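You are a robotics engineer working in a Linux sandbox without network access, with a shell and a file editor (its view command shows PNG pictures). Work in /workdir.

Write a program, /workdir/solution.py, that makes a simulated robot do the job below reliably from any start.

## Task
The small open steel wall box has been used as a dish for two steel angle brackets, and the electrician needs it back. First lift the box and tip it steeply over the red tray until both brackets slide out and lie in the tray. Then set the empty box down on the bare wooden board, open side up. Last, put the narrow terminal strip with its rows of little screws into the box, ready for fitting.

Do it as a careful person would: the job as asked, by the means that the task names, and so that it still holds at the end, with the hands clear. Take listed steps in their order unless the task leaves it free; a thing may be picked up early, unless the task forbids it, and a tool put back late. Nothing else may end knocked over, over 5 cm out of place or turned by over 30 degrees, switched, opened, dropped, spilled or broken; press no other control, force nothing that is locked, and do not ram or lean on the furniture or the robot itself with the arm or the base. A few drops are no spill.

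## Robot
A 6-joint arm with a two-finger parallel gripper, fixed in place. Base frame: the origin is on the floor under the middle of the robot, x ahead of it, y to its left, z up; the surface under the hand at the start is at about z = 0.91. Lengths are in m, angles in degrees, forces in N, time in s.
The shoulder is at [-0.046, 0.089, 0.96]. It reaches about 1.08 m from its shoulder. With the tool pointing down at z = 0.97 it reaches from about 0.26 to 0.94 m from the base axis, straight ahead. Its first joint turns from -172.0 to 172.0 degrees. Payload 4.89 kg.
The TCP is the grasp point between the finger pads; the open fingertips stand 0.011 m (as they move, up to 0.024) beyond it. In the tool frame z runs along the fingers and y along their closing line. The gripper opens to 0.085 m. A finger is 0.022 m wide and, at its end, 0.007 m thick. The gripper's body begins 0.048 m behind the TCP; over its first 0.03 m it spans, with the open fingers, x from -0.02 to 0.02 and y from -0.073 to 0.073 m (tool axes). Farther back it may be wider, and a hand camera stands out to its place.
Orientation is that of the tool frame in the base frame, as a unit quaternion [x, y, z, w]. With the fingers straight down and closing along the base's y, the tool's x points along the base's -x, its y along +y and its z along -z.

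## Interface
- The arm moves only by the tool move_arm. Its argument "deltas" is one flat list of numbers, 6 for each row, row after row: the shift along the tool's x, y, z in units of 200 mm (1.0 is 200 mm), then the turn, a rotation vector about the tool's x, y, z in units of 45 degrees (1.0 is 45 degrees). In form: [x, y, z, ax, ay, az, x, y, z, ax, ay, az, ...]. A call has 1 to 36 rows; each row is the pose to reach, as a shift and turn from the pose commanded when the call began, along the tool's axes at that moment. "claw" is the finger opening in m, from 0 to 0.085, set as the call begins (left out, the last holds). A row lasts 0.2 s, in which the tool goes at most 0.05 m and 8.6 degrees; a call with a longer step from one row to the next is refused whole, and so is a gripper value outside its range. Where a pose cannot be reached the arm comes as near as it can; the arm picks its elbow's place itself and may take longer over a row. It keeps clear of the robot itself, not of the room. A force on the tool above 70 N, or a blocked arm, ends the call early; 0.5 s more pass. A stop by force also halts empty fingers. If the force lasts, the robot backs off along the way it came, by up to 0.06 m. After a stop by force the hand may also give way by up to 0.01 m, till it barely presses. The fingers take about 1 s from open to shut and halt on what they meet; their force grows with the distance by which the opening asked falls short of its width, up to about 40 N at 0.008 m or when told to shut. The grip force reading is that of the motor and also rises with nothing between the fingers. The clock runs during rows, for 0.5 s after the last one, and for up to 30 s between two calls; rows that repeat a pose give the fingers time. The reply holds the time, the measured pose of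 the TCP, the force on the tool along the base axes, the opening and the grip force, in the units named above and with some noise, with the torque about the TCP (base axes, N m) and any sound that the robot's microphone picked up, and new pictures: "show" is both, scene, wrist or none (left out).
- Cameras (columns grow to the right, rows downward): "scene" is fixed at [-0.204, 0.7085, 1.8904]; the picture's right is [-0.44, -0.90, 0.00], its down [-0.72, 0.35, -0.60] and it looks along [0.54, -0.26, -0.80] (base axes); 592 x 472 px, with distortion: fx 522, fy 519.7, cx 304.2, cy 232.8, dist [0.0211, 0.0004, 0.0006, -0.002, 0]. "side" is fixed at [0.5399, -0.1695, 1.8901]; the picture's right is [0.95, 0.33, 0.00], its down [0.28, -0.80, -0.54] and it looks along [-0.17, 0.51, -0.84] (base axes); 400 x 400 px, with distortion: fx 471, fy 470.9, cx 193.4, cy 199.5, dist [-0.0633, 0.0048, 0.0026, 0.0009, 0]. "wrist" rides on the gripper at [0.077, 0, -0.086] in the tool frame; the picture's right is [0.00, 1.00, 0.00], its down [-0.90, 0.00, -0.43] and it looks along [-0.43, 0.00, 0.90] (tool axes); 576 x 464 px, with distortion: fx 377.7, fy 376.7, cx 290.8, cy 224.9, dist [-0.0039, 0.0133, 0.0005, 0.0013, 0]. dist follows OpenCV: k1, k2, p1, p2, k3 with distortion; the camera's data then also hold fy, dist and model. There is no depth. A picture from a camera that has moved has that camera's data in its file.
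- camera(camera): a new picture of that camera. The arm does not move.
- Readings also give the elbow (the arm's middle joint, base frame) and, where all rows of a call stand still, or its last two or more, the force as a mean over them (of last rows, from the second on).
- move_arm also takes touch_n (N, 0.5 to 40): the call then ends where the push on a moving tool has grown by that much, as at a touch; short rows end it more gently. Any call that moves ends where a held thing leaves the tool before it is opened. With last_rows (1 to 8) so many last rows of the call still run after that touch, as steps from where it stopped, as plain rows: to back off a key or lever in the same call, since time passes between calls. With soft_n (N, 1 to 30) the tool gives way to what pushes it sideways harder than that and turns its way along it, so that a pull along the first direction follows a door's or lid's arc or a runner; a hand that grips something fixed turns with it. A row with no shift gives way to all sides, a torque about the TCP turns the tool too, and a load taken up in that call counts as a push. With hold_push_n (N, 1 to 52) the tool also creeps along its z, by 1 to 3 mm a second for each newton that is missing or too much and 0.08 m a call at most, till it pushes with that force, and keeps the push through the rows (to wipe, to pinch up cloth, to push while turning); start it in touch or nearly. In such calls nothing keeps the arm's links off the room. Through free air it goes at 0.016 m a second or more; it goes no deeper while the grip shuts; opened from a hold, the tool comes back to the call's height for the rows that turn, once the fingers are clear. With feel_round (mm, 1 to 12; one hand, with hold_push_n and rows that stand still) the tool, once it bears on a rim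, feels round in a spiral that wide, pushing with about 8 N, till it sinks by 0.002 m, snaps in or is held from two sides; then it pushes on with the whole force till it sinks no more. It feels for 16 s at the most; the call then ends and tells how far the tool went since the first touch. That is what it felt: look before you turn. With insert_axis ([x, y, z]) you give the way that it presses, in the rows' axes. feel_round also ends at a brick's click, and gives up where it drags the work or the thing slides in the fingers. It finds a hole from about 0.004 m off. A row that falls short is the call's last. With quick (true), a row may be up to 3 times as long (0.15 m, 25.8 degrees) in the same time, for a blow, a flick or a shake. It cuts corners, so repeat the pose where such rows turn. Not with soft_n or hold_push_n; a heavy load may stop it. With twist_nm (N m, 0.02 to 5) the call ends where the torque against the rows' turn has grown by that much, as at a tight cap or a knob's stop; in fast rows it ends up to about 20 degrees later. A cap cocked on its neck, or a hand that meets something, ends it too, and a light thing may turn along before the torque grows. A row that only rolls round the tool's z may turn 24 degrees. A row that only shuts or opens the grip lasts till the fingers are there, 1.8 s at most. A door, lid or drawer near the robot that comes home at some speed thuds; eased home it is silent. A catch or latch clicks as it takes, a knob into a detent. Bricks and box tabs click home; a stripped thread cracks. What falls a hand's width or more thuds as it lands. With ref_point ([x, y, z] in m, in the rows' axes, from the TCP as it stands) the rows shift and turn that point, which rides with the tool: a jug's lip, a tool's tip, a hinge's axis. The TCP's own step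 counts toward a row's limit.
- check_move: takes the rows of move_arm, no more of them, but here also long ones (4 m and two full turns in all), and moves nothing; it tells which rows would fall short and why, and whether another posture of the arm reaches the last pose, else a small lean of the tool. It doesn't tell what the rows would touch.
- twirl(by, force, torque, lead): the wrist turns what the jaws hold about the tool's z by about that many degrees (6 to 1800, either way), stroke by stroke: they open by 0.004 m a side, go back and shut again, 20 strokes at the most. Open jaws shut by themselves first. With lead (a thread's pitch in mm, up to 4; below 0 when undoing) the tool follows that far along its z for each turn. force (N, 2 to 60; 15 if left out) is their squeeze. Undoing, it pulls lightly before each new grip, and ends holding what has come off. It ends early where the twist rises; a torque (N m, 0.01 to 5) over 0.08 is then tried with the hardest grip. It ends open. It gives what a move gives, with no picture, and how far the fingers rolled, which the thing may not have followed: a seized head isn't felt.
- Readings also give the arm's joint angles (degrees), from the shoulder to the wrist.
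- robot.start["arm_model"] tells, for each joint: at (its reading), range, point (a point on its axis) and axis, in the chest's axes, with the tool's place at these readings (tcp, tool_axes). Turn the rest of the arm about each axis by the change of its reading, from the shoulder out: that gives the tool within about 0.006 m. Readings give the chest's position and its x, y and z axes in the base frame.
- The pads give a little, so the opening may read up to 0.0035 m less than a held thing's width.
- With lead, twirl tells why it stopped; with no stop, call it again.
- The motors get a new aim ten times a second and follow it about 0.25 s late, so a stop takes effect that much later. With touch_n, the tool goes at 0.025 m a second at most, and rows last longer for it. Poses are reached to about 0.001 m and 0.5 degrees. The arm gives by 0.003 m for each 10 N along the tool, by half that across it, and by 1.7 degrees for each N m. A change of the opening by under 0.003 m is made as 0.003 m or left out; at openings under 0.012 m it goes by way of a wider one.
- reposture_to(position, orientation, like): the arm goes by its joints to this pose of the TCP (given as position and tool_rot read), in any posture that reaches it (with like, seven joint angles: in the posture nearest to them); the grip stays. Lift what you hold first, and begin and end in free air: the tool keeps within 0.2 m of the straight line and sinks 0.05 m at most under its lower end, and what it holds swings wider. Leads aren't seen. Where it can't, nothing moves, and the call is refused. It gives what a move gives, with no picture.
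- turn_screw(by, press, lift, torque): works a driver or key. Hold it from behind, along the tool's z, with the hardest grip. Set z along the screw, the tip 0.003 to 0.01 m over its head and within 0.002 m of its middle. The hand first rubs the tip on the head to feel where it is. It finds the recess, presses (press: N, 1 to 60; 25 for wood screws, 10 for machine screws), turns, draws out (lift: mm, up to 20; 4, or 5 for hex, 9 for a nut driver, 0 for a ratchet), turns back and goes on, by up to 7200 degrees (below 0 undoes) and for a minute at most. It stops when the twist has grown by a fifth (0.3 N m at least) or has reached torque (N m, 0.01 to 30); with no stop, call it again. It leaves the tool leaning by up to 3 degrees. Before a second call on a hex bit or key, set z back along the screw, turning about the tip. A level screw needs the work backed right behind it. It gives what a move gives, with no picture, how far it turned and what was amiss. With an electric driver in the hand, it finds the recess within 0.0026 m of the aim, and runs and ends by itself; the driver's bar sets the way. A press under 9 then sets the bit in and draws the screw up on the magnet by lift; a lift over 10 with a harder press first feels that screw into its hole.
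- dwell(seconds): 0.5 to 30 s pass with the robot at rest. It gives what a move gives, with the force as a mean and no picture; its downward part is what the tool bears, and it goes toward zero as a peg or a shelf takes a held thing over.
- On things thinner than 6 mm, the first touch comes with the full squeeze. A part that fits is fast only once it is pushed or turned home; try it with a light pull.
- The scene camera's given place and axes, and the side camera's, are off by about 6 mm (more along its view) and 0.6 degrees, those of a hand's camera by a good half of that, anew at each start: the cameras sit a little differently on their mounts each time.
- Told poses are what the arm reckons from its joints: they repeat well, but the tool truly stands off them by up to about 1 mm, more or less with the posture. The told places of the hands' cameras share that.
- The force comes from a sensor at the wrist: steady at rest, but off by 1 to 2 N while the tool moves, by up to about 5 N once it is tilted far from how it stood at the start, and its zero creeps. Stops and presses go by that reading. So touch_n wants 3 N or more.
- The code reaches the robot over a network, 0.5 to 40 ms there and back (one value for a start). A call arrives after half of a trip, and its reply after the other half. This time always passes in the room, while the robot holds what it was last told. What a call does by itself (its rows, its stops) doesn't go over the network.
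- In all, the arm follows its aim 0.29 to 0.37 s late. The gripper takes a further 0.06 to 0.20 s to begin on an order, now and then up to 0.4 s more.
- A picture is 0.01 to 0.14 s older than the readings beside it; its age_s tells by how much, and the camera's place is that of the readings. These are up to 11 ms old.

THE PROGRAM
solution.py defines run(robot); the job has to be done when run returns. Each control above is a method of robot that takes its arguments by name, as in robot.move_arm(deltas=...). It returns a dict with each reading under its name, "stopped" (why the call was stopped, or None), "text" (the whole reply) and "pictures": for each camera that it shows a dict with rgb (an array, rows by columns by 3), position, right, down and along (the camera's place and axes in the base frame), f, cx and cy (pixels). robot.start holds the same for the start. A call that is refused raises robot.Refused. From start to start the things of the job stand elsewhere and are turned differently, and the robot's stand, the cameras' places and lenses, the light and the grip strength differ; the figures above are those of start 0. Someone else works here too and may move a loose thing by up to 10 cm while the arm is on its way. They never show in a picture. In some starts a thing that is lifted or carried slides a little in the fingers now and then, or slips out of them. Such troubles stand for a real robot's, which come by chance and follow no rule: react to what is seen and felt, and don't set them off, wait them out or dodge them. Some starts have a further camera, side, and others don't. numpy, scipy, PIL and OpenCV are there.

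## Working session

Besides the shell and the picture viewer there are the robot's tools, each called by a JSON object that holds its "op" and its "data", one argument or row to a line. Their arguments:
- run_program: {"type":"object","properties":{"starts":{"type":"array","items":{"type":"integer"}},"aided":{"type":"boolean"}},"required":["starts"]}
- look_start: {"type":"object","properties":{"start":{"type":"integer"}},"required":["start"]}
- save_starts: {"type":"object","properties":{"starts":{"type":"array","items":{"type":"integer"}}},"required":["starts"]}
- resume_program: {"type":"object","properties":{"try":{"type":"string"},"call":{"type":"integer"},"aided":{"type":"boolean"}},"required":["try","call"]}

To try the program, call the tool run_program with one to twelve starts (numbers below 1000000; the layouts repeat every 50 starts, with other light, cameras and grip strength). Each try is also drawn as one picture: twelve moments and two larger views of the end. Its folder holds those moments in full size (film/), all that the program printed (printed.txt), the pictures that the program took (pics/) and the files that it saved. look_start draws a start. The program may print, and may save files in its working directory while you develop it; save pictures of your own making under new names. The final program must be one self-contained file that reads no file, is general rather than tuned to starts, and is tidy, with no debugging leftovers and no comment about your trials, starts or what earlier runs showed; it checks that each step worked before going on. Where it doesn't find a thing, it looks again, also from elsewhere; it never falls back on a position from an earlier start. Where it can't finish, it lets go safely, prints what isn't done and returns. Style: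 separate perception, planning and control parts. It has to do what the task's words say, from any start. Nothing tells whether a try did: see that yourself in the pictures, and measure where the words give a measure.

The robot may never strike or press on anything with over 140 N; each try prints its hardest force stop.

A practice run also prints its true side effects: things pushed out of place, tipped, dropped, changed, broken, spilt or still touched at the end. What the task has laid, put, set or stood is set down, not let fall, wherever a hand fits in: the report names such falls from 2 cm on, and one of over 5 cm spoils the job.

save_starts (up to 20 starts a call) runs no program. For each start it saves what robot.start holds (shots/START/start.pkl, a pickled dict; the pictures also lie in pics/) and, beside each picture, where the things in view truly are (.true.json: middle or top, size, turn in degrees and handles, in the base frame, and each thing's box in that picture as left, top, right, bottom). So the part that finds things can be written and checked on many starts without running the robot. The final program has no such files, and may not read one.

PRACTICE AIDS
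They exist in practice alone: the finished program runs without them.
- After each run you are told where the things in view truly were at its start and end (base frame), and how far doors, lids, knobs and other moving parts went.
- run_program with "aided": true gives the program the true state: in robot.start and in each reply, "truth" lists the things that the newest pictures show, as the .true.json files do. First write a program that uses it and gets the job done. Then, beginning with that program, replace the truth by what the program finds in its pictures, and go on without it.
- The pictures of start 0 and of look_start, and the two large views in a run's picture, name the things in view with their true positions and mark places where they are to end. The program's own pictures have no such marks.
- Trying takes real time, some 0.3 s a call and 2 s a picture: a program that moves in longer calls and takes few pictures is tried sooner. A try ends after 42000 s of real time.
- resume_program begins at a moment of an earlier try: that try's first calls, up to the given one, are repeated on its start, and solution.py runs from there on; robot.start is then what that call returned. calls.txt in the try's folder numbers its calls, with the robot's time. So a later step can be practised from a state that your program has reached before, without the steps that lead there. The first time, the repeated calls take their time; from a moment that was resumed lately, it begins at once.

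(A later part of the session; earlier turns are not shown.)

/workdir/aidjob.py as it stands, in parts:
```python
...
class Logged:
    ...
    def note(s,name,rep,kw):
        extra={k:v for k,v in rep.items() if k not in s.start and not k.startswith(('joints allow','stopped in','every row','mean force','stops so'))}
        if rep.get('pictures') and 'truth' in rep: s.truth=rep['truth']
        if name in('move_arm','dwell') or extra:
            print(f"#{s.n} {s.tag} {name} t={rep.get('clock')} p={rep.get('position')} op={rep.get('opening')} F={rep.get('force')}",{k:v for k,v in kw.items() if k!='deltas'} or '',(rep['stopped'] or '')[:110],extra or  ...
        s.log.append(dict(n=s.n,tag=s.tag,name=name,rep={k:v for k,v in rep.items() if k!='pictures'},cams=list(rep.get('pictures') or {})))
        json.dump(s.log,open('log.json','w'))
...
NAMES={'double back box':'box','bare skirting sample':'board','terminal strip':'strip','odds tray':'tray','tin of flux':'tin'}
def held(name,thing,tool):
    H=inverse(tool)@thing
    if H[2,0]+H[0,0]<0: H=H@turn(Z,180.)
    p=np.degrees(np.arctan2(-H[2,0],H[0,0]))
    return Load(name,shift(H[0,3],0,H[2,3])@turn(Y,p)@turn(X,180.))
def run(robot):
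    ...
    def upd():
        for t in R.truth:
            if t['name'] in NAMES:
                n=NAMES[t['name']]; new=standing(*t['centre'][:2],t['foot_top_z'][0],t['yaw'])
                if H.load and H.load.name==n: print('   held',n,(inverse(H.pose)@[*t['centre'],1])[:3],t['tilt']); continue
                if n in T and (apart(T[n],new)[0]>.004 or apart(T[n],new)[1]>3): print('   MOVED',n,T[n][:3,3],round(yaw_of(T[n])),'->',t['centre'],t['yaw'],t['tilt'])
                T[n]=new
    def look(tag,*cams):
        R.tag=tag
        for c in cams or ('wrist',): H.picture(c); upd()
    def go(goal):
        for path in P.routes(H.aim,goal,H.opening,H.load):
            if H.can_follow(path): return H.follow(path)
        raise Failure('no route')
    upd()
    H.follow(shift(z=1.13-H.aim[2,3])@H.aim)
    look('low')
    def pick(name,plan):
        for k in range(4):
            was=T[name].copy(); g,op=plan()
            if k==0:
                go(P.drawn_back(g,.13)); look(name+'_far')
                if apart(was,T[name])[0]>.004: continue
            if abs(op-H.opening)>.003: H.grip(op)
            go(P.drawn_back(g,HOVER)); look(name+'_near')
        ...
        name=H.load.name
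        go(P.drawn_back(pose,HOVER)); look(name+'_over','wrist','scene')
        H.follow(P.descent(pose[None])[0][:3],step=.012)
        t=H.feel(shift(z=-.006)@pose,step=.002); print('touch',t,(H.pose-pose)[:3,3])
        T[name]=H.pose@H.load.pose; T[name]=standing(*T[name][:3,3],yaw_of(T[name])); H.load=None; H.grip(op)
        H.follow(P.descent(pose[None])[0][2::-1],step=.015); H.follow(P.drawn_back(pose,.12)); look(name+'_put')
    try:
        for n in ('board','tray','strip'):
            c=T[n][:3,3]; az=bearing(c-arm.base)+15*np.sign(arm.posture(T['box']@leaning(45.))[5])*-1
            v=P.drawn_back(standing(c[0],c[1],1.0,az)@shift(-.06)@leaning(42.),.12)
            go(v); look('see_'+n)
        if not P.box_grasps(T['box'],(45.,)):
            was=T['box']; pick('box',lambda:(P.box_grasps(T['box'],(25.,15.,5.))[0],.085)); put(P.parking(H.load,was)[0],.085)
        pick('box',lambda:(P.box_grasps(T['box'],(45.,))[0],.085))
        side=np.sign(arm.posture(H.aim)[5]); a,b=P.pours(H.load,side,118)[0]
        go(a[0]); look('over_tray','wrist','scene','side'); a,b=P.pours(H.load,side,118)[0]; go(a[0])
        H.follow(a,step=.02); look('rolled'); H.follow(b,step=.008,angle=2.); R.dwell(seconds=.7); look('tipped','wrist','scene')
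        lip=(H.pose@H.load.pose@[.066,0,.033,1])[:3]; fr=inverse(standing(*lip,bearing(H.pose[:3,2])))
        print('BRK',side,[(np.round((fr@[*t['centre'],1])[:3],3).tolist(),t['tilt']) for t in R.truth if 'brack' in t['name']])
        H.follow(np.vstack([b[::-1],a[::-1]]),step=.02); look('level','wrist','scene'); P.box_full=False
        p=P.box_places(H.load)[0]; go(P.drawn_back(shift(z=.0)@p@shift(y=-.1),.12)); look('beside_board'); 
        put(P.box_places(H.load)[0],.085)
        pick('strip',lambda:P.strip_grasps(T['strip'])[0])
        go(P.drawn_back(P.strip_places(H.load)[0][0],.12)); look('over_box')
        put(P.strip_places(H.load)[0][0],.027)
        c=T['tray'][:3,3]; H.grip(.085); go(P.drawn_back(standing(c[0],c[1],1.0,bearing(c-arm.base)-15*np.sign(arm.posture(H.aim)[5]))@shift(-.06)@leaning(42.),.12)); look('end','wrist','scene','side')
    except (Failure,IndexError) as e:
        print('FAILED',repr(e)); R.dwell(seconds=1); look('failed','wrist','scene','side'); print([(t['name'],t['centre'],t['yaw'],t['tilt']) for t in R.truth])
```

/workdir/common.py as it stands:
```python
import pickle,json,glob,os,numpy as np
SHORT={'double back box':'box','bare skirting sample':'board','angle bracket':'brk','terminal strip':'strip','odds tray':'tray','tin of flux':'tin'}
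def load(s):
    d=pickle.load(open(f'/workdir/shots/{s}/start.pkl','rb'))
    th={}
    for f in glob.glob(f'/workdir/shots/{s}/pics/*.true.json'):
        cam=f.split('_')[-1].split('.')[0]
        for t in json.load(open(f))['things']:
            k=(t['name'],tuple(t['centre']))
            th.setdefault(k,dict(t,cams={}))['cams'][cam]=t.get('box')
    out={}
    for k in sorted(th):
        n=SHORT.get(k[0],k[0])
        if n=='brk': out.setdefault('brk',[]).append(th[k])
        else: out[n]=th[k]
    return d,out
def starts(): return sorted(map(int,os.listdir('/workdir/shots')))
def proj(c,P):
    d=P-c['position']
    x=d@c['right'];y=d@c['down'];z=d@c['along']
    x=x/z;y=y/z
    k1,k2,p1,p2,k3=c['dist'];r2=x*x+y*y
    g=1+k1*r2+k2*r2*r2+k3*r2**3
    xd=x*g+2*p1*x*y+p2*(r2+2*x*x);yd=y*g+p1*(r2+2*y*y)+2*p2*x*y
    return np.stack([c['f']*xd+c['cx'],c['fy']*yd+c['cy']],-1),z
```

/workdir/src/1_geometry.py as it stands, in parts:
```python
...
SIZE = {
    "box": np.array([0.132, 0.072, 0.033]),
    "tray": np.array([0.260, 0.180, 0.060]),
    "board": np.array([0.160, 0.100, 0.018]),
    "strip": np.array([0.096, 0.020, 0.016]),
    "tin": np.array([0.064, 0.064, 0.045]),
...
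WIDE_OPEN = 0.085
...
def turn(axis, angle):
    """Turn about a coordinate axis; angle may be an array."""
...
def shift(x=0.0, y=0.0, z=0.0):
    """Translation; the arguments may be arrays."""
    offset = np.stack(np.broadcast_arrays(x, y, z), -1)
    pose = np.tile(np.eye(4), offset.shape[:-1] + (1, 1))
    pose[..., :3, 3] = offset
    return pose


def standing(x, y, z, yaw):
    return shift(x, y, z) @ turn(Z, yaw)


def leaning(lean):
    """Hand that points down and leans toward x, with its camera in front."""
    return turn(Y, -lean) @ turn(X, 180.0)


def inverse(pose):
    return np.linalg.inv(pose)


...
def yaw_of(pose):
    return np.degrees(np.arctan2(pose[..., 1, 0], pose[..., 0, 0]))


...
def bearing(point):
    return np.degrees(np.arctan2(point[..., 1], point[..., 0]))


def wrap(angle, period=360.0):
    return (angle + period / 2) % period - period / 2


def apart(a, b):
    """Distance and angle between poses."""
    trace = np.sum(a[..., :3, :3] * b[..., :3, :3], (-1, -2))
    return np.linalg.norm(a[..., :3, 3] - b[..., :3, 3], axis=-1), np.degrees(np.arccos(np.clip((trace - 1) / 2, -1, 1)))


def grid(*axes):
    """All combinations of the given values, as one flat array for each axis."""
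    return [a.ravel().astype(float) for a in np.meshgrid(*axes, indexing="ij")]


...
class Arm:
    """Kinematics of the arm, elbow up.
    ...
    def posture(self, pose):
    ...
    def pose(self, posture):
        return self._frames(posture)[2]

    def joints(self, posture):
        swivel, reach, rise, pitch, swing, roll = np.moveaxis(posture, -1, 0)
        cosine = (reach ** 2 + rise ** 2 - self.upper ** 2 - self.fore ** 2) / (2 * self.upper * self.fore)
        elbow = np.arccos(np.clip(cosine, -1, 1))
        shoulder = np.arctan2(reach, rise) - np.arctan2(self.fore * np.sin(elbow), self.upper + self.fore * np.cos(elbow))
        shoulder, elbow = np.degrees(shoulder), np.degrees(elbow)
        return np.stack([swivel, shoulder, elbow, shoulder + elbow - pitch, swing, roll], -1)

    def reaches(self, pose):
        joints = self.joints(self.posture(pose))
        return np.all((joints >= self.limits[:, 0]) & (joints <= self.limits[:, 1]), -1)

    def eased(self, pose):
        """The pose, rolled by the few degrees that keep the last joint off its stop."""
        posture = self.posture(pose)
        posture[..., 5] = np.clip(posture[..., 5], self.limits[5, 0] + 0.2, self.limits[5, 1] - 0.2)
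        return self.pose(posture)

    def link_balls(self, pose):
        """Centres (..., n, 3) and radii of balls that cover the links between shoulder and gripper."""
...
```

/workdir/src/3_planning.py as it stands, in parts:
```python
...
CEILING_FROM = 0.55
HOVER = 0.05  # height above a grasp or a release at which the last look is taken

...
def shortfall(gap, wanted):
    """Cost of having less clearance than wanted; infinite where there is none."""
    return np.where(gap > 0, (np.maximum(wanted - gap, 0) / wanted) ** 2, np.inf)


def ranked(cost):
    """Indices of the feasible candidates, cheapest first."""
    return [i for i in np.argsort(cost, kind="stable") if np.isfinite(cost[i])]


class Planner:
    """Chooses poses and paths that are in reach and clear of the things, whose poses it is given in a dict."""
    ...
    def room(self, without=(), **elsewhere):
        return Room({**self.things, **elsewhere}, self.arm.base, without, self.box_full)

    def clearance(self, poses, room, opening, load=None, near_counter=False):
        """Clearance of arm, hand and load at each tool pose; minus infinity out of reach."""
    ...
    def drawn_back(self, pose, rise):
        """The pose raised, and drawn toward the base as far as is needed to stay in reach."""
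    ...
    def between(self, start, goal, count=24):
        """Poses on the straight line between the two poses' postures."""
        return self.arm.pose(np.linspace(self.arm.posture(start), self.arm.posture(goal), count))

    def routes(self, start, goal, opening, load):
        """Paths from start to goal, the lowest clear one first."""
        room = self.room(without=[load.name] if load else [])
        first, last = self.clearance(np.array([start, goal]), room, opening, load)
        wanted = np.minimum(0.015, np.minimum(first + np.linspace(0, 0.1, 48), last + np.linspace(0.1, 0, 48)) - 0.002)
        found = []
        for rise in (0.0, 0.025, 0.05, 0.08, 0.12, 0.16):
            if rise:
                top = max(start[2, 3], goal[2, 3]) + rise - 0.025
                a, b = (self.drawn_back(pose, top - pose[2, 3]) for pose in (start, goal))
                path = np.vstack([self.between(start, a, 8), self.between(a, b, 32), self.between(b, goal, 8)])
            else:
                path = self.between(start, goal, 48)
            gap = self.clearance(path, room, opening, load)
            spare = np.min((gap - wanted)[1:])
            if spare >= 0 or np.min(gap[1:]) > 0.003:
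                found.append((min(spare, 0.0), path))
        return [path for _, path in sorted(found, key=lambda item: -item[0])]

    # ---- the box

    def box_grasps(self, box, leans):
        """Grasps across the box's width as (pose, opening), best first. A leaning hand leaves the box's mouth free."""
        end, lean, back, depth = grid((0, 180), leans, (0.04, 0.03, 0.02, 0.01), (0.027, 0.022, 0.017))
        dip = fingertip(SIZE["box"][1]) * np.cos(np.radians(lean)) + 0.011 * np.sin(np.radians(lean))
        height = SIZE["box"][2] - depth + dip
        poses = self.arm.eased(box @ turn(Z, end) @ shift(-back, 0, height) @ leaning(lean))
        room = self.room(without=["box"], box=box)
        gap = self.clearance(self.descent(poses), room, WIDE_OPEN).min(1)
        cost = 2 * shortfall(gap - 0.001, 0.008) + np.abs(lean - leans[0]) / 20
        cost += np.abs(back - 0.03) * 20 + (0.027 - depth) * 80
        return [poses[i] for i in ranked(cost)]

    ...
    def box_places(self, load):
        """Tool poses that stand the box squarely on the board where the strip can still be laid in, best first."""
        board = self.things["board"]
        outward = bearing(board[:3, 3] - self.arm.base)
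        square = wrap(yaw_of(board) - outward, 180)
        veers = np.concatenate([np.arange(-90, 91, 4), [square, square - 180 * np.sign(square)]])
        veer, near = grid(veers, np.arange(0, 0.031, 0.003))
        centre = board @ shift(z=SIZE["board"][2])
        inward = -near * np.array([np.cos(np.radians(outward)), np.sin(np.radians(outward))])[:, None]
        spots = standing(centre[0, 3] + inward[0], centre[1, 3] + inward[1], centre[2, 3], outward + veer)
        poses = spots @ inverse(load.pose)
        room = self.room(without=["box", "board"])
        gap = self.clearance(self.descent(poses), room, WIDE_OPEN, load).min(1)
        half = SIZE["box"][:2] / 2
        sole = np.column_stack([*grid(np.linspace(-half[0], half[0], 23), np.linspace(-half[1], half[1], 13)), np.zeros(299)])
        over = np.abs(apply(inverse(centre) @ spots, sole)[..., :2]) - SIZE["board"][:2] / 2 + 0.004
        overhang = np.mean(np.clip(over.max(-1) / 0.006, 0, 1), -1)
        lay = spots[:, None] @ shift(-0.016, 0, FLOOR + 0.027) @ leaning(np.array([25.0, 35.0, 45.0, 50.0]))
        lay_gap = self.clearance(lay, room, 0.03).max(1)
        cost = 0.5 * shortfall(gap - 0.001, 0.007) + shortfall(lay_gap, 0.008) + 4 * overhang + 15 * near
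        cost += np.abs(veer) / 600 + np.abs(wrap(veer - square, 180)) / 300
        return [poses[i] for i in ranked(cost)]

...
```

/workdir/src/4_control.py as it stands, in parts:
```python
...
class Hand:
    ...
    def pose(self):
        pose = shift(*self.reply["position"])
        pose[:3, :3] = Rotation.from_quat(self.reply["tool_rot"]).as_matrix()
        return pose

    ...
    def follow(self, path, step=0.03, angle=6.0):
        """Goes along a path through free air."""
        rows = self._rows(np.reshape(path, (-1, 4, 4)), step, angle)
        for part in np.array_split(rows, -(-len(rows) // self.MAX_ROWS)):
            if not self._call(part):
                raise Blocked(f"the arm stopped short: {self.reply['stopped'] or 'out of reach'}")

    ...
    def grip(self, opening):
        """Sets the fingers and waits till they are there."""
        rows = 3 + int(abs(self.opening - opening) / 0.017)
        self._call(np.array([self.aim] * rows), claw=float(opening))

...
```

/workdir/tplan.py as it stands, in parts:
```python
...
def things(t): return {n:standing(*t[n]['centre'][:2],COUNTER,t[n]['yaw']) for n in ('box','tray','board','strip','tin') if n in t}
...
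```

```bash
cd /workdir && python - <<'E'
import re
s=open('src/3_planning.py').read()
s=s.replace("""        end, lean, back, depth = grid((0, 180), leans, (0.04, 0.03, 0.02, 0.01), (0.027, 0.022, 0.017))
""","""        box = outward(box, self.arm.base)
        lean, back, depth = grid(leans, (0.04, 0.03, 0.02, 0.01), (0.027, 0.022, 0.017))
""")
s=s.replace("poses = self.arm.eased(box @ turn(Z, end) @ shift(-back, 0, height) @ leaning(lean))","poses = self.arm.eased(box @ shift(-back, 0, height) @ leaning(lean))")
s=s.replace("""        outward = bearing(board[:3, 3] - self.arm.base)
        square = wrap(yaw_of(board) - outward, 180)""","""        heading = bearing(board[:3, 3] - self.arm.base)
        square = wrap(yaw_of(board) - heading, 180)""")
s=s.replace("np.array([np.cos(np.radians(outward)), np.sin(np.radians(outward))])","np.array([np.cos(np.radians(heading)), np.sin(np.radians(heading))])").replace("outward + veer","heading + veer")
open('src/3_planning.py','w').write(s)
s=open('src/1_geometry.py').read()
s=s.replace('''def apart(a, b):''','''def outward(pose, origin):
    """The pose of a symmetric thing, turned end for end if need be so that its x points away from origin."""
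    return pose if pose[:2, 0] @ (pose[:2, 3] - origin[:2]) >= 0 else pose @ turn(Z, 180.0)


def apart(a, b):''')
open('src/1_geometry.py','w').write(s)
E
python tplan.py
```

```text
 0 g[-0.03   0.024] gap66 | pour+1 ahead0.040 h0.056 tilt118 gap14 rt6 | place [-0. -0.] yaw0 elb101 | strip lean35 x-0.004 op0.044 [-0.  0.] 0 c0.03 elb90 1.8s
 1 g[-0.03   0.024] gap9 | pour-1 ahead0.010 h0.056 tilt118 gap13 rt6 | place [ 0.002 -0.012] yaw-20 elb71 | strip lean35 x-0.004 op0.044 [0. 0.] 0 c0.03 elb64 1.9s
 2 g[-0.03   0.024] gap65 | pour+1 ahead0.025 h0.046 tilt118 gap15 rt6 | place [0. 0.] yaw0 elb69 | strip lean35 x-0.004 op0.044 [0. 0.] 0 c0.03 elb56 1.6s
 3 g[-0.03   0.024] gap65 | pour+1 ahead0.010 h0.056 tilt118 gap12 rt6 | place [-0.002  0.021] yaw-35 elb11 | strip lean45 x-0.019 op0.044 [0. 0.] -3 c0.69 elb12 1.3s
 4 g[-0.03   0.024] gap64 | pour+1 ahead0.010 h0.056 tilt118 gap13 rt6 | place [ 0. -0.] yaw-0 elb40 | strip lean35 x-0.014 op0.044 [0. 0.] 0 c0.03 elb17 1.4s
 5 g[-0.03   0.024] gap58 | pour+1 ahead0.040 h0.056 tilt118 gap13 rt4 | place [ 0.004 -0.011] yaw-20 elb64 | strip lean35 x-0.004 op0.044 [-0.  0.] 0 c0.03 elb54 1.7s
 6 g[-0.03   0.024] gap64 | pour-1 ahead-0.010 h0.056 tilt118 gap13 rt6 | place [ 0. -0.] yaw6 elb69 | strip lean35 x-0.004 op0.044 [-0. -0.] 0 c0.03 elb54 1.5s
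 7 g[-0.03   0.024] gap64 | pour+1 ahead0.025 h0.056 tilt118 gap11 rt6 | place [0. 0.] yaw0 elb64 | strip lean35 x-0.004 op0.044 [0. 0.] 0 c0.03 elb47 1.5s
 8 g[-0.03   0.024] gap35 | pour+1 ahead0.040 h0.056 tilt118 gap13 rt6 | place [0.002 0.012] yaw21 elb77 | strip lean35 x-0.004 op0.044 [0. 0.] 0 c0.03 elb71 1.9s
 9 g[-0.03   0.024] gap6 | pour+1 ahead-0.010 h0.056 tilt118 gap14 rt6 | place [0.002 0.006] yaw33 elb19 | strip lean45 x-0.019 op0.044 [0. 0.] 0 c0.32 elb10 1.2s
10 g[-0.03   0.024] gap65 | pour+1 ahead0.010 h0.056 tilt118 gap14 rt6 | place [0. 0.] yaw0 elb34 | strip lean45 x-0.009 op0.044 [0. 0.] 0 c0.32 elb23 1.2s
11 g[-0.03   0.024] gap36 | pour+1 ahead0.025 h0.056 tilt118 gap11 rt6 | place [-0.  0.] yaw0 elb97 | strip lean35 x-0.004 op0.044 [0. 0.] 0 c0.03 elb86 1.6s
12 g[-0.03   0.024] gap39 | pour+1 ahead0.025 h0.056 tilt118 gap11 rt5 | place [0. 0.] yaw0 elb36 | strip lean35 x-0.014 op0.044 [-0.  0.] 0 c0.03 elb10 1.3s
13 SHIFT 9 [ 0.011 -0.011] g[-0.03   0.024] gap15 | pour+1 ahead0.040 h0.056 tilt118 gap13 rt6 | place [-0.  0.] yaw-9 elb19 | strip lean45 x-0.019 op0.044 [-0.004 -0.   ] 0 c0.56 elb12 1.4s
14 g[-0.03   0.024] gap20 | pour-1 ahead0.010 h0.056 tilt118 gap13 rt6 | place [0. 0.] yaw10 elb87 | strip lean35 x-0.004 op0.044 [0. 0.] 0 c0.03 elb74 1.5s
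15 g[-0.03   0.024] gap25 | pour+1 ahead0.025 h0.046 tilt118 gap11 rt6 | place [0. 0.] yaw0 elb40 | strip lean35 x-0.014 op0.044 [0. 0.] 0 c0.03 elb18 1.3s
16 g[-0.03   0.024] gap46 | pour+1 ahead0.025 h0.046 tilt118 gap12 rt6 | place [ 0.001 -0.018] yaw-35 elb13 | strip lean50 x-0.011 op0.044 [-0.  0.] 0 c0.80 elb9 1.2s
17 g[-0.03   0.024] gap64 | pour-1 ahead0.040 h0.056 tilt118 gap13 rt6 | place [0. 0.] yaw0 elb69 | strip lean35 x-0.004 op0.044 [0. 0.] 0 c0.03 elb59 1.6s
18 g[-0.03   0.024] gap64 | pour+1 ahead0.025 h0.056 tilt118 gap12 rt6 | place [0. 0.] yaw0 elb100 | strip lean35 x-0.004 op0.044 [-0. -0.] 0 c0.03 elb89 1.7s
19 g[-0.03   0.024] gap54 | pour-1 ahead0.025 h0.046 tilt118 gap15 rt6 | place [0. 0.] yaw0 elb58 | strip lean35 x-0.004 op0.044 [-0.  0.] 0 c0.03 elb39 1.4s
20 g[-0.03   0.024] gap33 | pour-1 ahead0.010 h0.056 tilt118 gap13 rt6 | place [-0.007 -0.013] yaw18 elb82 | strip lean35 x-0.004 op0.044 [0. 0.] 0 c0.03 elb74 1.6s
21 g[-0.03   0.024] gap65 | pour+1 ahead0.025 h0.056 tilt118 gap11 rt4 | place [-0.  0.] yaw0 elb48 | strip lean35 x-0.004 op0.044 [0. 0.] 0 c0.03 elb31 1.4s
22 g[-0.03   0.024] gap64 | pour+1 ahead0.025 h0.046 tilt118 gap10 rt6 | place [-0.001 -0.021] yaw33 elb19 | strip lean45 x-0.019 op0.044 [-0.  0.] 0 c0.32 elb13 1.3s
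23 g[-0.03   0.024] gap10 | pour-1 ahead0.010 h0.056 tilt118 gap14 rt6 | place [0. 0.] yaw-6 elb53 | strip lean35 x-0.004 op0.044 [-0.  0.] 0 c0.03 elb34 1.3s
24 g[-0.03   0.024] gap29 | pour+1 ahead0.025 h0.046 tilt118 gap11 rt6 | place [0. 0.] yaw0 elb29 | strip lean25 x0.000 op0.044 [ 0. -0.] 0 c0.04 elb24 1.6s
25 g[-0.03   0.024] gap62 | pour+1 ahead0.025 h0.056 tilt118 gap11 rt6 | place [-0.  0.] yaw0 elb27 | strip lean45 x-0.009 op0.044 [-0.  0.] 0 c0.32 elb16 1.3s
26 g[-0.03   0.024] gap65 | pour+1 ahead0.040 h0.056 tilt118 gap13 rt6 | place [ 0.001 -0.018] yaw-32 elb11 | strip lean50 x-0.011 op0.044 [0. 0.] 0 c0.80 elb9 1.2s
27 g[-0.03   0.024] gap32 | pour-1 ahead0.010 h0.056 tilt118 gap13 rt6 | place [0. 0.] yaw-5 elb61 | strip lean35 x-0.004 op0.044 [0. 0.] 0 c0.03 elb44 1.4s
28 g[-0.03   0.024] gap60 | pour+1 ahead0.010 h0.056 tilt118 gap13 rt6 | place [-0.004  0.011] yaw-21 elb87 | strip lean35 x-0.004 op0.044 [0. 0.] 0 c0.03 elb79 1.7s
29 g[-0.03   0.024] gap61 | pour+1 ahead0.010 h0.056 tilt118 gap13 rt6 | place [0. 0.] yaw2 elb89 | strip lean35 x-0.004 op0.044 [0. 0.] 0 c0.03 elb77 1.5s
30 g[-0.03   0.024] gap68 | pour+1 ahead0.010 h0.056 tilt118 gap13 rt6 | place [-0.001  0.012] yaw-20 elb50 | strip lean35 x-0.004 op0.044 [-0.  0.] 0 c0.03 elb43 1.6s
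31 g[-0.03   0.024] gap26 | pour-1 ahead0.025 h0.046 tilt118 gap13 rt6 | place [ 0. -0.] yaw11 elb72 | strip lean35 x-0.004 op0.044 [-0. -0.] 0 c0.03 elb57 1.4s
32 g[-0.03   0.024] gap64 | pour+1 ahead0.010 h0.056 tilt118 gap14 rt6 | place [ 0.004 -0.005] yaw-12 elb56 | strip lean35 x-0.004 op0.044 [0. 0.] 0 c0.03 elb42 1.4s
33 g[-0.03   0.024] gap31 | pour+1 ahead0.040 h0.056 tilt118 gap13 rt6 | place [ 0.004 -0.011] yaw-18 elb38 | strip lean35 x-0.004 op0.044 [0. 0.] 0 c0.03 elb19 1.4s
34 g[-0.03   0.024] gap34 | pour+1 ahead0.010 h0.056 tilt118 gap13 rt6 | place [ 0.003 -0.015] yaw-25 elb16 | strip lean45 x-0.009 op0.044 [0. 0.] -3 c0.69 elb12 1.3s
35 g[-0.03   0.024] gap64 | pour+1 ahead0.040 h0.056 tilt118 gap14 rt6 | place [0. 0.] yaw-0 elb56 | strip lean35 x-0.004 op0.044 [0. 0.] 0 c0.03 elb36 1.4s
36 g[-0.03   0.024] gap29 | pour-1 ahead0.040 h0.056 tilt118 gap13 rt6 | place [ 0.    -0.012] yaw21 elb57 | strip lean35 x-0.004 op0.044 [0. 0.] 0 c0.03 elb52 1.6s
37 g[-0.03   0.024] gap64 | pour+1 ahead0.025 h0.056 tilt118 gap11 rt4 | place [ 0.004 -0.024] yaw-31 elb12 | strip lean45 x-0.019 op0.044 [-0.  0.] -3 c0.69 elb13 1.2s
38 g[-0.03   0.024] gap64 | pour-1 ahead0.010 h0.056 tilt118 gap12 rt6 | place [-0.001 -0.003] yaw13 elb12 | strip lean45 x-0.009 op0.044 [ 0. -0.] 3 c0.68 elb15 1.4s
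39 g[-0.03   0.024] gap24 | pour+1 ahead0.025 h0.046 tilt118 gap17 rt6 | place [ 0.004 -0.011] yaw-20 elb53 | strip lean35 x-0.004 op0.044 [-0. -0.] 0 c0.03 elb41 1.5s
```

View /workdir/start0/pics/000_scene.png

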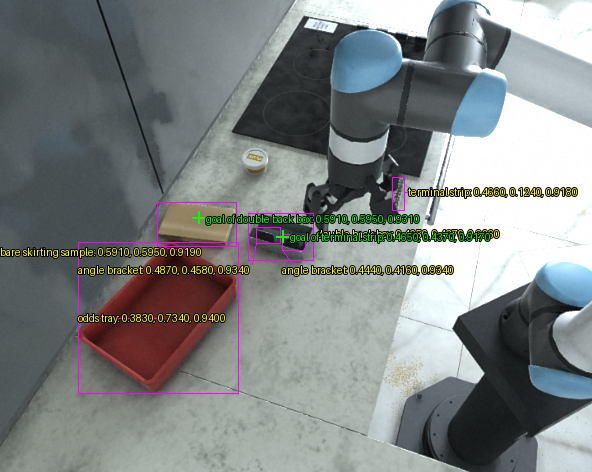

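```bash
cd /workdir && cat src/1_geometry.py src/3_planning.py src/4_control.py aidjob.py > solution.py && python -c "import solution"
```

```text
(no output)
```

{"op": "run_program", "data": {
  "starts": [0,1,3],
  "aided": true
}}

```text
start 0: the program ran to its end; ended at 3 s after 6 calls; force stops 0; side effects: none; picture: runs/006_start0/film.png
truly, at the start (base frame, m): double back box middle [0.465, 0.437, 0.926], turned 45.0 degrees; odds tray middle [0.383, 0.734, 0.94], turned 122.0 degrees; angle bracket middle [0.444, 0.416, 0.934], turned 45.0 degrees; angle bracket middle [0.487, 0.458, 0.934], turned 45.0 degrees; bare skirting sample middle [0.591, 0.595, 0.919], turned -125.0 degrees; terminal strip middle [0.466, 0.124, 0.918], turned 137.0 degrees
truly, at the end (base frame, m): double back box middle [0.465, 0.437, 0.926], turned 45.0 degrees; odds tray middle [0.383, 0.734, 0.94], turned 122.0 degrees; angle bracket middle [0.444, 0.416, 0.934], turned 45.0 degrees; angle bracket middle [0.487, 0.458, 0.934], turned 45.0 degrees; bare skirting sample middle [0.591, 0.595, 0.919], turned -125.0 degrees; terminal strip middle [0.466, 0.124, 0.918], turned 137.0 degrees
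#1  move_arm t=1.7 p=[0.2317, 0.4137, 1.1297] op=0.0851 F=[0.0, 0.5, 0.4]   
#2 low camera t=None p=None op=None F=None {'camera': 'wrist'}  {'taken': ''}
FAILED Failure('no route')
#3 low dwell t=3.3 p=[0.2317, 0.4136, 1.1298] op=0.0851 F=[-0.1, 0.3, 0.7] {'seconds': 1}  
#4 failed camera t=None p=None op=None F=None {'camera': 'wrist'}  {'taken': ''}
#5 failed camera t=None p=None op=None F=None {'camera': 'scene'}  {'taken': ''}
#6 failed camera t=None p=None op=None F=None {'camera': 'side'}  {'taken': ''}
[('double back box', [0.465, 0.437, 0.926], 45.0, 0), ('odds tray', [0.383, 0.734, 0.94], 122.0, 0), ('angle bracket', [0.444, 0.416, 0.934], 45.0, 0), ('angle bracket', [0.487, 0.458, 0.934], 45.0, 0), ('bare skirting sample', [0.591, 0.595, 0.919], -125.0, 0), ('terminal strip', [0.466, 0.124, 0.918], 137.0, 0)]

start 1: the program crashed; ended at 3 s after 6 calls; force stops 0; side effects: none; picture: runs/006_start1/film.png
truly, at the start (base frame, m): double back box middle [0.58, 0.319, 0.926], turned 0.0 degrees; odds tray middle [0.729, 0.479, 0.94], turned -176.0 degrees; angle bracket middle [0.55, 0.319, 0.934], turned 0.0 degrees; angle bracket middle [0.61, 0.319, 0.934], turned 0.0 degrees; bare skirting sample middle [0.899, 0.105, 0.919], turned -91.0 degrees; terminal strip middle [0.579, 0.219, 0.918], turned 136.0 degrees; tin of flux middle [0.72, 0.129, 0.932], turned 0.0 degrees
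truly, at the end (base frame, m): double back box middle [0.58, 0.319, 0.926], turned 0.0 degrees; odds tray middle [0.729, 0.479, 0.94], turned -176.0 degrees; angle bracket middle [0.55, 0.319, 0.934], turned 0.0 degrees; angle bracket middle [0.61, 0.319, 0.934], turned 0.0 degrees; bare skirting sample middle [0.899, 0.105, 0.919], turned -91.0 degrees; terminal strip middle [0.579, 0.219, 0.918], turned 136.0 degrees; tin of flux middle [0.72, 0.129, 0.932], turned 0.0 degrees; oven mode dial middle [0.456, -0.219, 0.809], turned to 0.0 degrees (shut 0.0, open 270.0)
truly, parts that move: oven mode dial turns from 0 (shut) to 270 (open) degrees: 0 at the start, 0 to 0 on the way, 0 at the end
#1  move_arm t=1.6 p=[0.466, 0.0878, 1.1295] op=0.0853 F=[-0.4, 0.3, 0.4]   
#2 low camera t=None p=None op=None F=None {'camera': 'wrist'}  {'taken': ''}
FAILED Failure('no route')
#3 low dwell t=3.3 p=[0.4662, 0.0877, 1.1298] op=0.0853 F=[-0.2, 0.5, 0.2] {'seconds': 1}  
#4 failed camera t=None p=None op=None F=None {'camera': 'wrist'}  {'taken': ''}
#5 failed camera t=None p=None op=None F=None {'camera': 'scene'}  {'taken': ''}
#6 failed camera t=None p=None op=None F=None {'camera': 'side'}  {'taken': ''}
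Traceback (most recent call last):
  File "solution.py", line 663, in run
    go(v); look('see_'+n)
    ~~^^^
  File "solution.py", line 634, in go
    raise Failure('no route')
<run_path>.Failure: no route

During handling of the above exception, another exception occurred:

Traceback (most recent call last):
  File "solution.py", line 680, in run
    print('FAILED',repr(e)); R.dwell(seconds=1); look('failed','wrist','scene','side'); print([(t['name'],t['centre'],t['yaw'],t['tilt']) for t in R.truth])
                                                                                                                      ~^^^^^^^
KeyError: 'yaw'

start 3: the program crashed; ended at 4 s after 6 calls; force stops 0; side effects: none; picture: runs/006_start3/film.png
truly, at the start (base frame, m): double back box middle [0.483, 0.479, 0.926], turned 45.0 degrees; odds tray middle [0.291, 0.678, 0.94], turned 28.0 degrees; angle bracket middle [0.462, 0.457, 0.934], turned 45.0 degrees; angle bracket middle [0.504, 0.5, 0.934], turned 45.0 degrees; bare skirting sample middle [0.799, 0.737, 0.919], turned 130.0 degrees; terminal strip middle [0.675, 0.524, 0.918], turned -159.0 degrees
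truly, at the end (base frame, m): double back box middle [0.483, 0.479, 0.926], turned 45.0 degrees; odds tray middle [0.291, 0.678, 0.94], turned 28.0 degrees; angle bracket middle [0.462, 0.457, 0.934], turned 45.0 degrees; angle bracket middle [0.504, 0.5, 0.934], turned 45.0 degrees; bare skirting sample middle [0.799, 0.737, 0.919], turned 130.0 degrees; terminal strip middle [0.675, 0.524, 0.918], turned -159.0 degrees; oven mode dial middle [0.654, 0.132, 0.809], turned to 0.0 degrees (shut 0.0, open 270.0)
truly, parts that move: oven mode dial turns from 0 (shut) to 270 (open) degrees: 0 at the start, 0 to 0 on the way, 0 at the end
#1  move_arm t=1.9 p=[0.3674, 0.1266, 1.1306] op=0.0853 F=[0.4, 0.1, 0.3]   
#2 low camera t=None p=None op=None F=None {'camera': 'wrist'}  {'taken': ''}
FAILED Failure('no route')
#3 low dwell t=3.5 p=[0.3673, 0.1266, 1.1305] op=0.0853 F=[0.3, 0.2, 0.1] {'seconds': 1}  
#4 failed camera t=None p=None op=None F=None {'camera': 'wrist'}  {'taken': ''}
#5 failed camera t=None p=None op=None F=None {'camera': 'scene'}  {'taken': ''}
#6 failed camera t=None p=None op=None F=None {'camera': 'side'}  {'taken': ''}
Traceback (most recent call last):
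  File "solution.py", line 663, in run
    go(v); look('see_'+n)
    ~~^^^
  File "solution.py", line 634, in go
    raise Failure('no route')
<run_path>.Failure: no route

During handling of the above exception, another exception occurred:

Traceback (most recent call last):
  File "solution.py", line 680, in run
    print('FAILED',repr(e)); R.dwell(seconds=1); look('failed','wrist','scene','side'); print([(t['name'],t['centre'],t['yaw'],t['tilt']) for t in R.truth])
                                                                                                                      ~^^^^^^^
KeyError: 'yaw'
```

```bash
cd /workdir && python - <<'E'
s=open('src/3_planning.py').read()
s=s.replace('''    # ---- the box
''','''    def views(self, target, now, distance, load=None):
        """Tool poses from which the hand's camera sees the target past the fingers and any load, best first."""
        beside = (-0.45, 0.45) if load and load.name == "box" else (0.0,)
        veer, lean, scale, aside = grid(np.arange(-40, 41, 10), (20, 30, 40, 50), (1, 1.15, 1.3, 0.85), beside)
        poses = turn(Z, bearing(target - self.arm.base) + veer) @ leaning(lean)
        sight = np.column_stack([np.full(len(aside), -0.43), aside, np.full(len(aside), 0.9)])
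        reach = CAMERA_AT + distance * scale[:, None] * sight
        poses[:, :3, 3] = target - np.einsum("nij,nj->ni", poses[:, :3, :3], reach)
        gap = self.clearance(poses, self.room(without=[load.name] if load else []), WIDE_OPEN, load)
        spin = np.abs(self.arm.posture(poses)[:, 5] - self.arm.posture(now)[5])
        cost = 2 * shortfall(gap - 0.005, 0.03) + 2 * np.abs(scale - 1) + np.abs(lean - 35) / 60 + np.abs(veer) / 150
        return [poses[i] for i in ranked(cost + spin / 200)]

    # ---- the box
''')
s=s.replace('''HOVER = 0.05''','''CAMERA_AT = np.array([0.077, 0, -0.086])  # in the tool frame
HOVER = 0.05''')
open('src/3_planning.py','w').write(s)
s=open('aidjob.py').read()
s=s.replace("""            c=T[n][:3,3]; az=bearing(c-arm.base)+15*np.sign(arm.posture(T['box']@leaning(45.))[5])*-1
            v=P.drawn_back(standing(c[0],c[1],1.0,az)@shift(-.06)@leaning(42.),.12)
            go(v); look('see_'+n)""","""            see(n,.33 if n=='tray' else .28)""")
s=s.replace("""    upd()
    H.follow(shift""","""    def see(n,d,*cams,tag='see_'):
        go(P.views(T[n][:3,3],H.aim,d,H.load)[0]); look(tag+n,*cams)
    upd()
    H.follow(shift""")
s=s.replace("""        p=P.box_places(H.load)[0]; go(P.drawn_back(shift(z=.0)@p@shift(y=-.1),.12)); look('beside_board'); ""","""        see('tray',.3,tag='past_'); see('board',.28,tag='past_')""")
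s=s.replace("""        c=T['tray'][:3,3]; H.grip(.085); go(P.drawn_back(standing(c[0],c[1],1.0,bearing(c-arm.base)-15*np.sign(arm.posture(H.aim)[5]))@shift(-.06)@leaning(42.),.12)); look('end','wrist','scene','side')""","""        H.grip(.085); see('box',.27,tag='end_'); see('tray',.3,'wrist','scene','side',tag='end_')""")
s=s.replace("""print([(t['name'],t['centre'],t['yaw'],t['tilt']) for t in R.truth])""","""print([(t['name'],t['centre'],t.get('yaw'),t.get('tilt')) for t in R.truth])""")
s=s.replace("""        if name in('move_arm','dwell') or extra:""","""        extra.pop('taken',0)
        if extra or rep.get('stopped'):""")
open('aidjob.py','w').write(s)
E
cat > fake.py <<'E'
"""kinematic stand-in: only checks planning logic"""
import sys,numpy as np,time,io,contextlib
from scipy.spatial.transform import Rotation
from common import load
import solution as S
LONG={v:k for k,v in S.NAMES.items()}
class Fake:
    class Refused(Exception): pass
    def __init__(s,n):
        s.start,t=load(n); s.T={k:S.standing(*t[k]['centre'][:2],.91,t[k]['yaw']) for k in LONG if k in t}
        s.pose=S.shift(*s.start['position']); s.pose[:3,:3]=Rotation.from_quat(s.start['tool_rot']).as_matrix(); s.op=.085; s.held=None; s.start['truth']=s.truth(); s.t=0; s.arm=S.Arm(s.start)
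    def truth(s): return [dict(name=LONG[k],centre=list((p@[0,0,S.SIZE[k][2]/2,1])[:3]),yaw=float(S.yaw_of(p)),tilt=0,foot_top_z=[p[2,3],0]) for k,p in s.T.items()]
    def rep(s,**k): return dict(position=s.pose[:3,3].tolist(),tool_rot=Rotation.from_matrix(s.pose[:3,:3]).as_quat().tolist(),opening=s.op,stopped=None,text='',**k)
    def camera(s,camera): return s.rep(pictures={camera:1},truth=s.truth())
    def check_move(s,deltas): return s.rep()
    def dwell(s,seconds): return s.rep()
    def move_arm(s,deltas,claw=None,**k):
        d=np.reshape(deltas,(-1,6)); s.t+=len(d)*.2+.5
        L=S.shift(*(d[:,:3]*.2).T); L[:,:3,:3]=Rotation.from_rotvec(d[:,3:]*45,degrees=True).as_matrix()
        s.pose=s.pose@L[-1]
        if s.held: s.T[s.held[0]]=s.pose@s.held[1]
        if claw is not None:
            s.op=claw; s.held=None
            if claw==0:
                n=min(('box','strip'),key=lambda n:np.linalg.norm(s.T[n][:3,3]-s.pose[:3,3])); s.op=S.SIZE[n][1]; s.held=(n,S.inverse(s.pose)@s.T[n])
        return s.rep()
for n in eval(sys.argv[1]):
    f=Fake(n); t=time.time(); o=io.StringIO()
    with contextlib.redirect_stdout(o): S.run(f)
    print(n,f'{f.t:.0f}s cpu {time.time()-t:.1f}',[l for l in o.getvalue().split('\n') if 'FAIL' in l])
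E
sed -i "s/print('FAILED',repr(e))/print('FAILED',R.tag,repr(e))/" aidjob.py
cat src/1_geometry.py src/3_planning.py src/4_control.py aidjob.py > solution.py && python fake.py 'range(40)'
```

```text
0 2s cpu 0.1 ["FAILED low Failure('no route')"]
1 2s cpu 0.1 ["FAILED low Failure('no route')"]
2 2s cpu 0.1 ["FAILED low Failure('no route')"]
3 2s cpu 0.0 ["FAILED low Failure('no route')"]
4 2s cpu 0.0 ["FAILED low Failure('no route')"]
5 2s cpu 0.1 ["FAILED low Failure('no route')"]
6 2s cpu 0.1 ["FAILED low Failure('no route')"]
7 2s cpu 0.1 ["FAILED low Failure('no route')"]
8 2s cpu 0.1 ["FAILED low Failure('no route')"]
9 2s cpu 0.0 ["FAILED low Failure('no route')"]
10 2s cpu 0.0 ["FAILED low Failure('no route')"]
11 2s cpu 0.1 ["FAILED low Failure('no route')"]
12 2s cpu 0.0 ["FAILED low Failure('no route')"]
13 2s cpu 0.0 ["FAILED low Failure('no route')"]
14 2s cpu 0.1 ["FAILED low Failure('no route')"]
15 2s cpu 0.0 ["FAILED low Failure('no route')"]
16 2s cpu 0.0 ["FAILED low Failure('no route')"]
17 2s cpu 0.1 ["FAILED low Failure('no route')"]
18 2s cpu 0.1 ["FAILED low Failure('no route')"]
19 2s cpu 0.1 ["FAILED low Failure('no route')"]
20 2s cpu 0.1 ["FAILED low Failure('no route')"]
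21 2s cpu 0.1 ["FAILED low Failure('no route')"]
22 2s cpu 0.0 ["FAILED low Failure('no route')"]
23 2s cpu 0.1 ["FAILED low Failure('no route')"]
24 1s cpu 0.1 ["FAILED low Failure('no route')"]
25 2s cpu 0.0 ["FAILED low Failure('no route')"]
26 2s cpu 0.0 ["FAILED low Failure('no route')"]
27 2s cpu 0.1 ["FAILED low Failure('no route')"]
28 1s cpu 0.1 ["FAILED low Failure('no route')"]
29 2s cpu 0.1 ["FAILED low Failure('no route')"]
30 2s cpu 0.1 ["FAILED low Failure('no route')"]
31 2s cpu 0.1 ["FAILED low Failure('no route')"]
32 2s cpu 0.1 ["FAILED low Failure('no route')"]
33 2s cpu 0.1 ["FAILED low Failure('no route')"]
34 2s cpu 0.0 ["FAILED low Failure('no route')"]
35 2s cpu 0.1 ["FAILED low Failure('no route')"]
36 2s cpu 0.1 ["FAILED low Failure('no route')"]
37 2s cpu 0.0 ["FAILED low Failure('no route')"]
38 2s cpu 0.1 ["FAILED low Failure('no route')"]
39 2s cpu 0.1 ["FAILED low Failure('no route')"]
```

```bash
cd /workdir && python - <<'E'
import numpy as np
np.set_printoptions(precision=3,suppress=True,linewidth=200)
from tplan import *
d,t=load(0);arm=Arm(d);T=things(t);P=Planner(arm,T)
p=shift(*d['position']);p[:3,:3]=Rotation.from_quat(d['tool_rot']).as_matrix();p[2,3]=1.13
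print(arm.posture(p),arm.joints(arm.posture(p)),arm.limits,d['joint angles'])
v=P.views(T['board'][:3,3],p,.28)[0]
print(arm.posture(v))
path=P.between(p,v,12)
print(P.clearance(path,P.room(),.085))
print(arm.link_balls(p)[0])
E
```

```text
[50.054  0.327  0.412 -0.    90.    50.169] [50.054 -8.754 99.922 91.167 90.    50.169] [[-112.   85.]
 [ -92.  109.]
 [   9.  161.]
 [ -63.  270.]
 [  20.  160.]
 [-174.  174.]] [50.1, -6.5, 0.0, 79.9, 73.3, 90.0, 50.1]
[ 35.992   0.53    0.276 -29.431  83.907 169.346]
[ 0.012 -0.007 -0.02  -0.013 -0.005  0.002  0.009  0.017  0.024  0.032  0.039  0.047]
[[-0.068  0.056  1.212]
 [-0.073  0.05   1.268]
 [-0.079  0.043  1.324]
 [-0.084  0.036  1.38 ]
 [ 0.003 -0.037  1.38 ]
 [-0.03  -0.009  1.38 ]
 [-0.063  0.018  1.38 ]
 [-0.096  0.046  1.38 ]
 [ 0.045 -0.007  1.379]
 [ 0.072  0.026  1.378]
 [ 0.1    0.059  1.377]
 [ 0.127  0.091  1.376]
 [ 0.155  0.124  1.376]
 [ 0.182  0.157  1.375]
 [ 0.21   0.19   1.374]
 [ 0.237  0.223  1.373]
 [ 0.265  0.255  1.372]
 [ 0.278  0.244  1.372]
 [ 0.25   0.268  1.372]
 [ 0.222  0.291  1.372]
 [ 0.195  0.314  1.372]
 [ 0.167  0.337  1.372]
 [ 0.16   0.328  1.372]
 [ 0.186  0.359  1.372]
 [ 0.213  0.391  1.372]
 [ 0.239  0.423  1.372]]
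```

```bash
cd /workdir && sed -i 's/z=1.13-H/z=1.075-H/' aidjob.py && cat src/1_geometry.py src/3_planning.py src/4_control.py aidjob.py > solution.py && python fake.py 'range(40)'
```

```text
0 88s cpu 2.6 []
1 105s cpu 2.8 ["FAILED strip_put Failure('no route')"]
2 99s cpu 2.5 []
3 108s cpu 2.3 []
4 101s cpu 2.3 []
5 94s cpu 2.6 ["FAILED strip_put Failure('no route')"]
6 106s cpu 2.5 []
7 85s cpu 2.3 []
8 99s cpu 2.8 ["FAILED strip_put Failure('no route')"]
9 101s cpu 2.1 []
10 87s cpu 2.3 []
11 97s cpu 2.7 []
12 90s cpu 2.4 []
13 128s cpu 2.6 []
14 113s cpu 2.4 []
15 89s cpu 2.3 []
16 106s cpu 2.2 []
17 99s cpu 2.6 []
18 95s cpu 3.0 []
19 114s cpu 2.7 []
20 100s cpu 2.8 ["FAILED strip_put Failure('no route')"]
21 93s cpu 2.6 []
22 99s cpu 2.3 []
23 100s cpu 2.4 []
24 97s cpu 2.7 []
25 87s cpu 2.4 []
26 90s cpu 2.4 []
27 102s cpu 2.6 []
28 93s cpu 3.0 ["FAILED strip_put Failure('no route')"]
29 80s cpu 2.7 []
30 86s cpu 2.7 ["FAILED strip_put Failure('no route')"]
31 114s cpu 2.6 []
32 82s cpu 2.6 ["FAILED strip_put Failure('no route')"]
33 88s cpu 2.5 []
34 84s cpu 2.5 []
35 87s cpu 2.5 []
36 85s cpu 2.6 ["FAILED strip_put Failure('no route')"]
37 104s cpu 2.2 []
38 97s cpu 2.4 []
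39 82s cpu 2.5 ["FAILED strip_put Failure('no route')"]
```

```bash
cd /workdir && cat > /tmp/dbg.py <<'E'
import sys; sys.path.insert(0,'/workdir')
import solution as S, numpy as np
o=S.Planner.routes
def r(s,a,b,op,l):
    x=o(s,a,b,op,l)
    if not x:
        room=s.room(without=[l.name] if l else [])
        print('FAIL',s.arm.posture(a),s.arm.posture(b),s.clearance(s.between(a,b,12),room,op,l),s.arm.reaches(a))
    return x
S.Planner.routes=r
sys.argv=['','[1,5,8]']
exec(open('/workdir/fake.py').read())
E
python /tmp/dbg.py
```

```text
Traceback (most recent call last):
  File "/tmp/dbg.py", line 12, in <module>
    exec(open('/workdir/fake.py').read())
    ~~~~^^^^^^^^^^^^^^^^^^^^^^^^^^^^^^^^^
  File "<string>", line 29, in <module>
  File "/workdir/solution.py", line 678, in run
    see(n,.33 if n=='tray' else .28)
    ~~~^^^^^^^^^^^^^^^^^^^^^^^^^^^^^
  File "/workdir/solution.py", line 651, in see
    go(P.views(T[n][:3,3],H.aim,d,H.load)[0]); look(tag+n,*cams)
    ~~^^^^^^^^^^^^^^^^^^^^^^^^^^^^^^^^^^^^^^^
  File "/workdir/solution.py", line 647, in go
    for path in P.routes(H.aim,goal,H.opening,H.load):
                ~~~~~~~~^^^^^^^^^^^^^^^^^^^^^^^^^^^^^
  File "/tmp/dbg.py", line 5, in r
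    x=o(s,a,b,op,l)
TypeError: '_io.StringIO' object is not callable
```

```bash
cd /workdir && sed -i 's/^o=S.Planner/_o=S.Planner/; s/x=o(s/x=_o(s/; s/l),s.arm.reaches(a))/l),s.arm.reaches(a),file=sys.stderr)/' /tmp/dbg.py && python /tmp/dbg.py
```

```text
1 105s cpu 2.8 ["FAILED strip_put Failure('no route')"]
5 94s cpu 2.5 ["FAILED strip_put Failure('no route')"]
8 99s cpu 2.8 ["FAILED strip_put Failure('no route')"]FAIL [-12.173   0.666   0.301  -6.042  55.46  100.574] [ -4.443   0.567   0.278 -29.493  84.242 169.941] [-0.002  0.005  0.012  0.02   0.028  0.037  0.038  0.041  0.044  0.048  0.046  0.045] True
FAIL [ 27.934   0.709   0.285 -15.209  58.09  117.217] [ 34.599   0.637   0.278 -29.584  84.777 170.89 ] [-0.002  0.004  0.01   0.017  0.024  0.031  0.039  0.047  0.05   0.048  0.047  0.045] True
FAIL [ -51.98     0.644    0.279  -18.525  120.241 -123.636] [ -58.248    0.553    0.278  -29.346   96.528 -168.569] [-0.002  0.003  0.009  0.015  0.022  0.029  0.036  0.043  0.048  0.048  0.047  0.045] True
```

```bash
cd /workdir && python - <<'E'
s=open('src/3_planning.py').read()
s=s.replace("if spare >= 0 or np.min(gap[1:]) > 0.003:","if np.all(gap[1:] > np.minimum(wanted[1:], min(0.003, first - 0.001, last - 0.001))):")
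open('src/3_planning.py','w').write(s)
E
cat src/1_geometry.py src/3_planning.py src/4_control.py aidjob.py > solution.py && python fake.py '[1,5,8,20,28,30,32,36,39]'
```

```text
1 111s cpu 2.9 []
5 99s cpu 2.9 []
8 104s cpu 3.2 []
20 105s cpu 3.0 []
28 99s cpu 3.2 []
30 93s cpu 2.7 []
32 88s cpu 2.5 []
36 90s cpu 2.6 []
39 88s cpu 2.5 []
```

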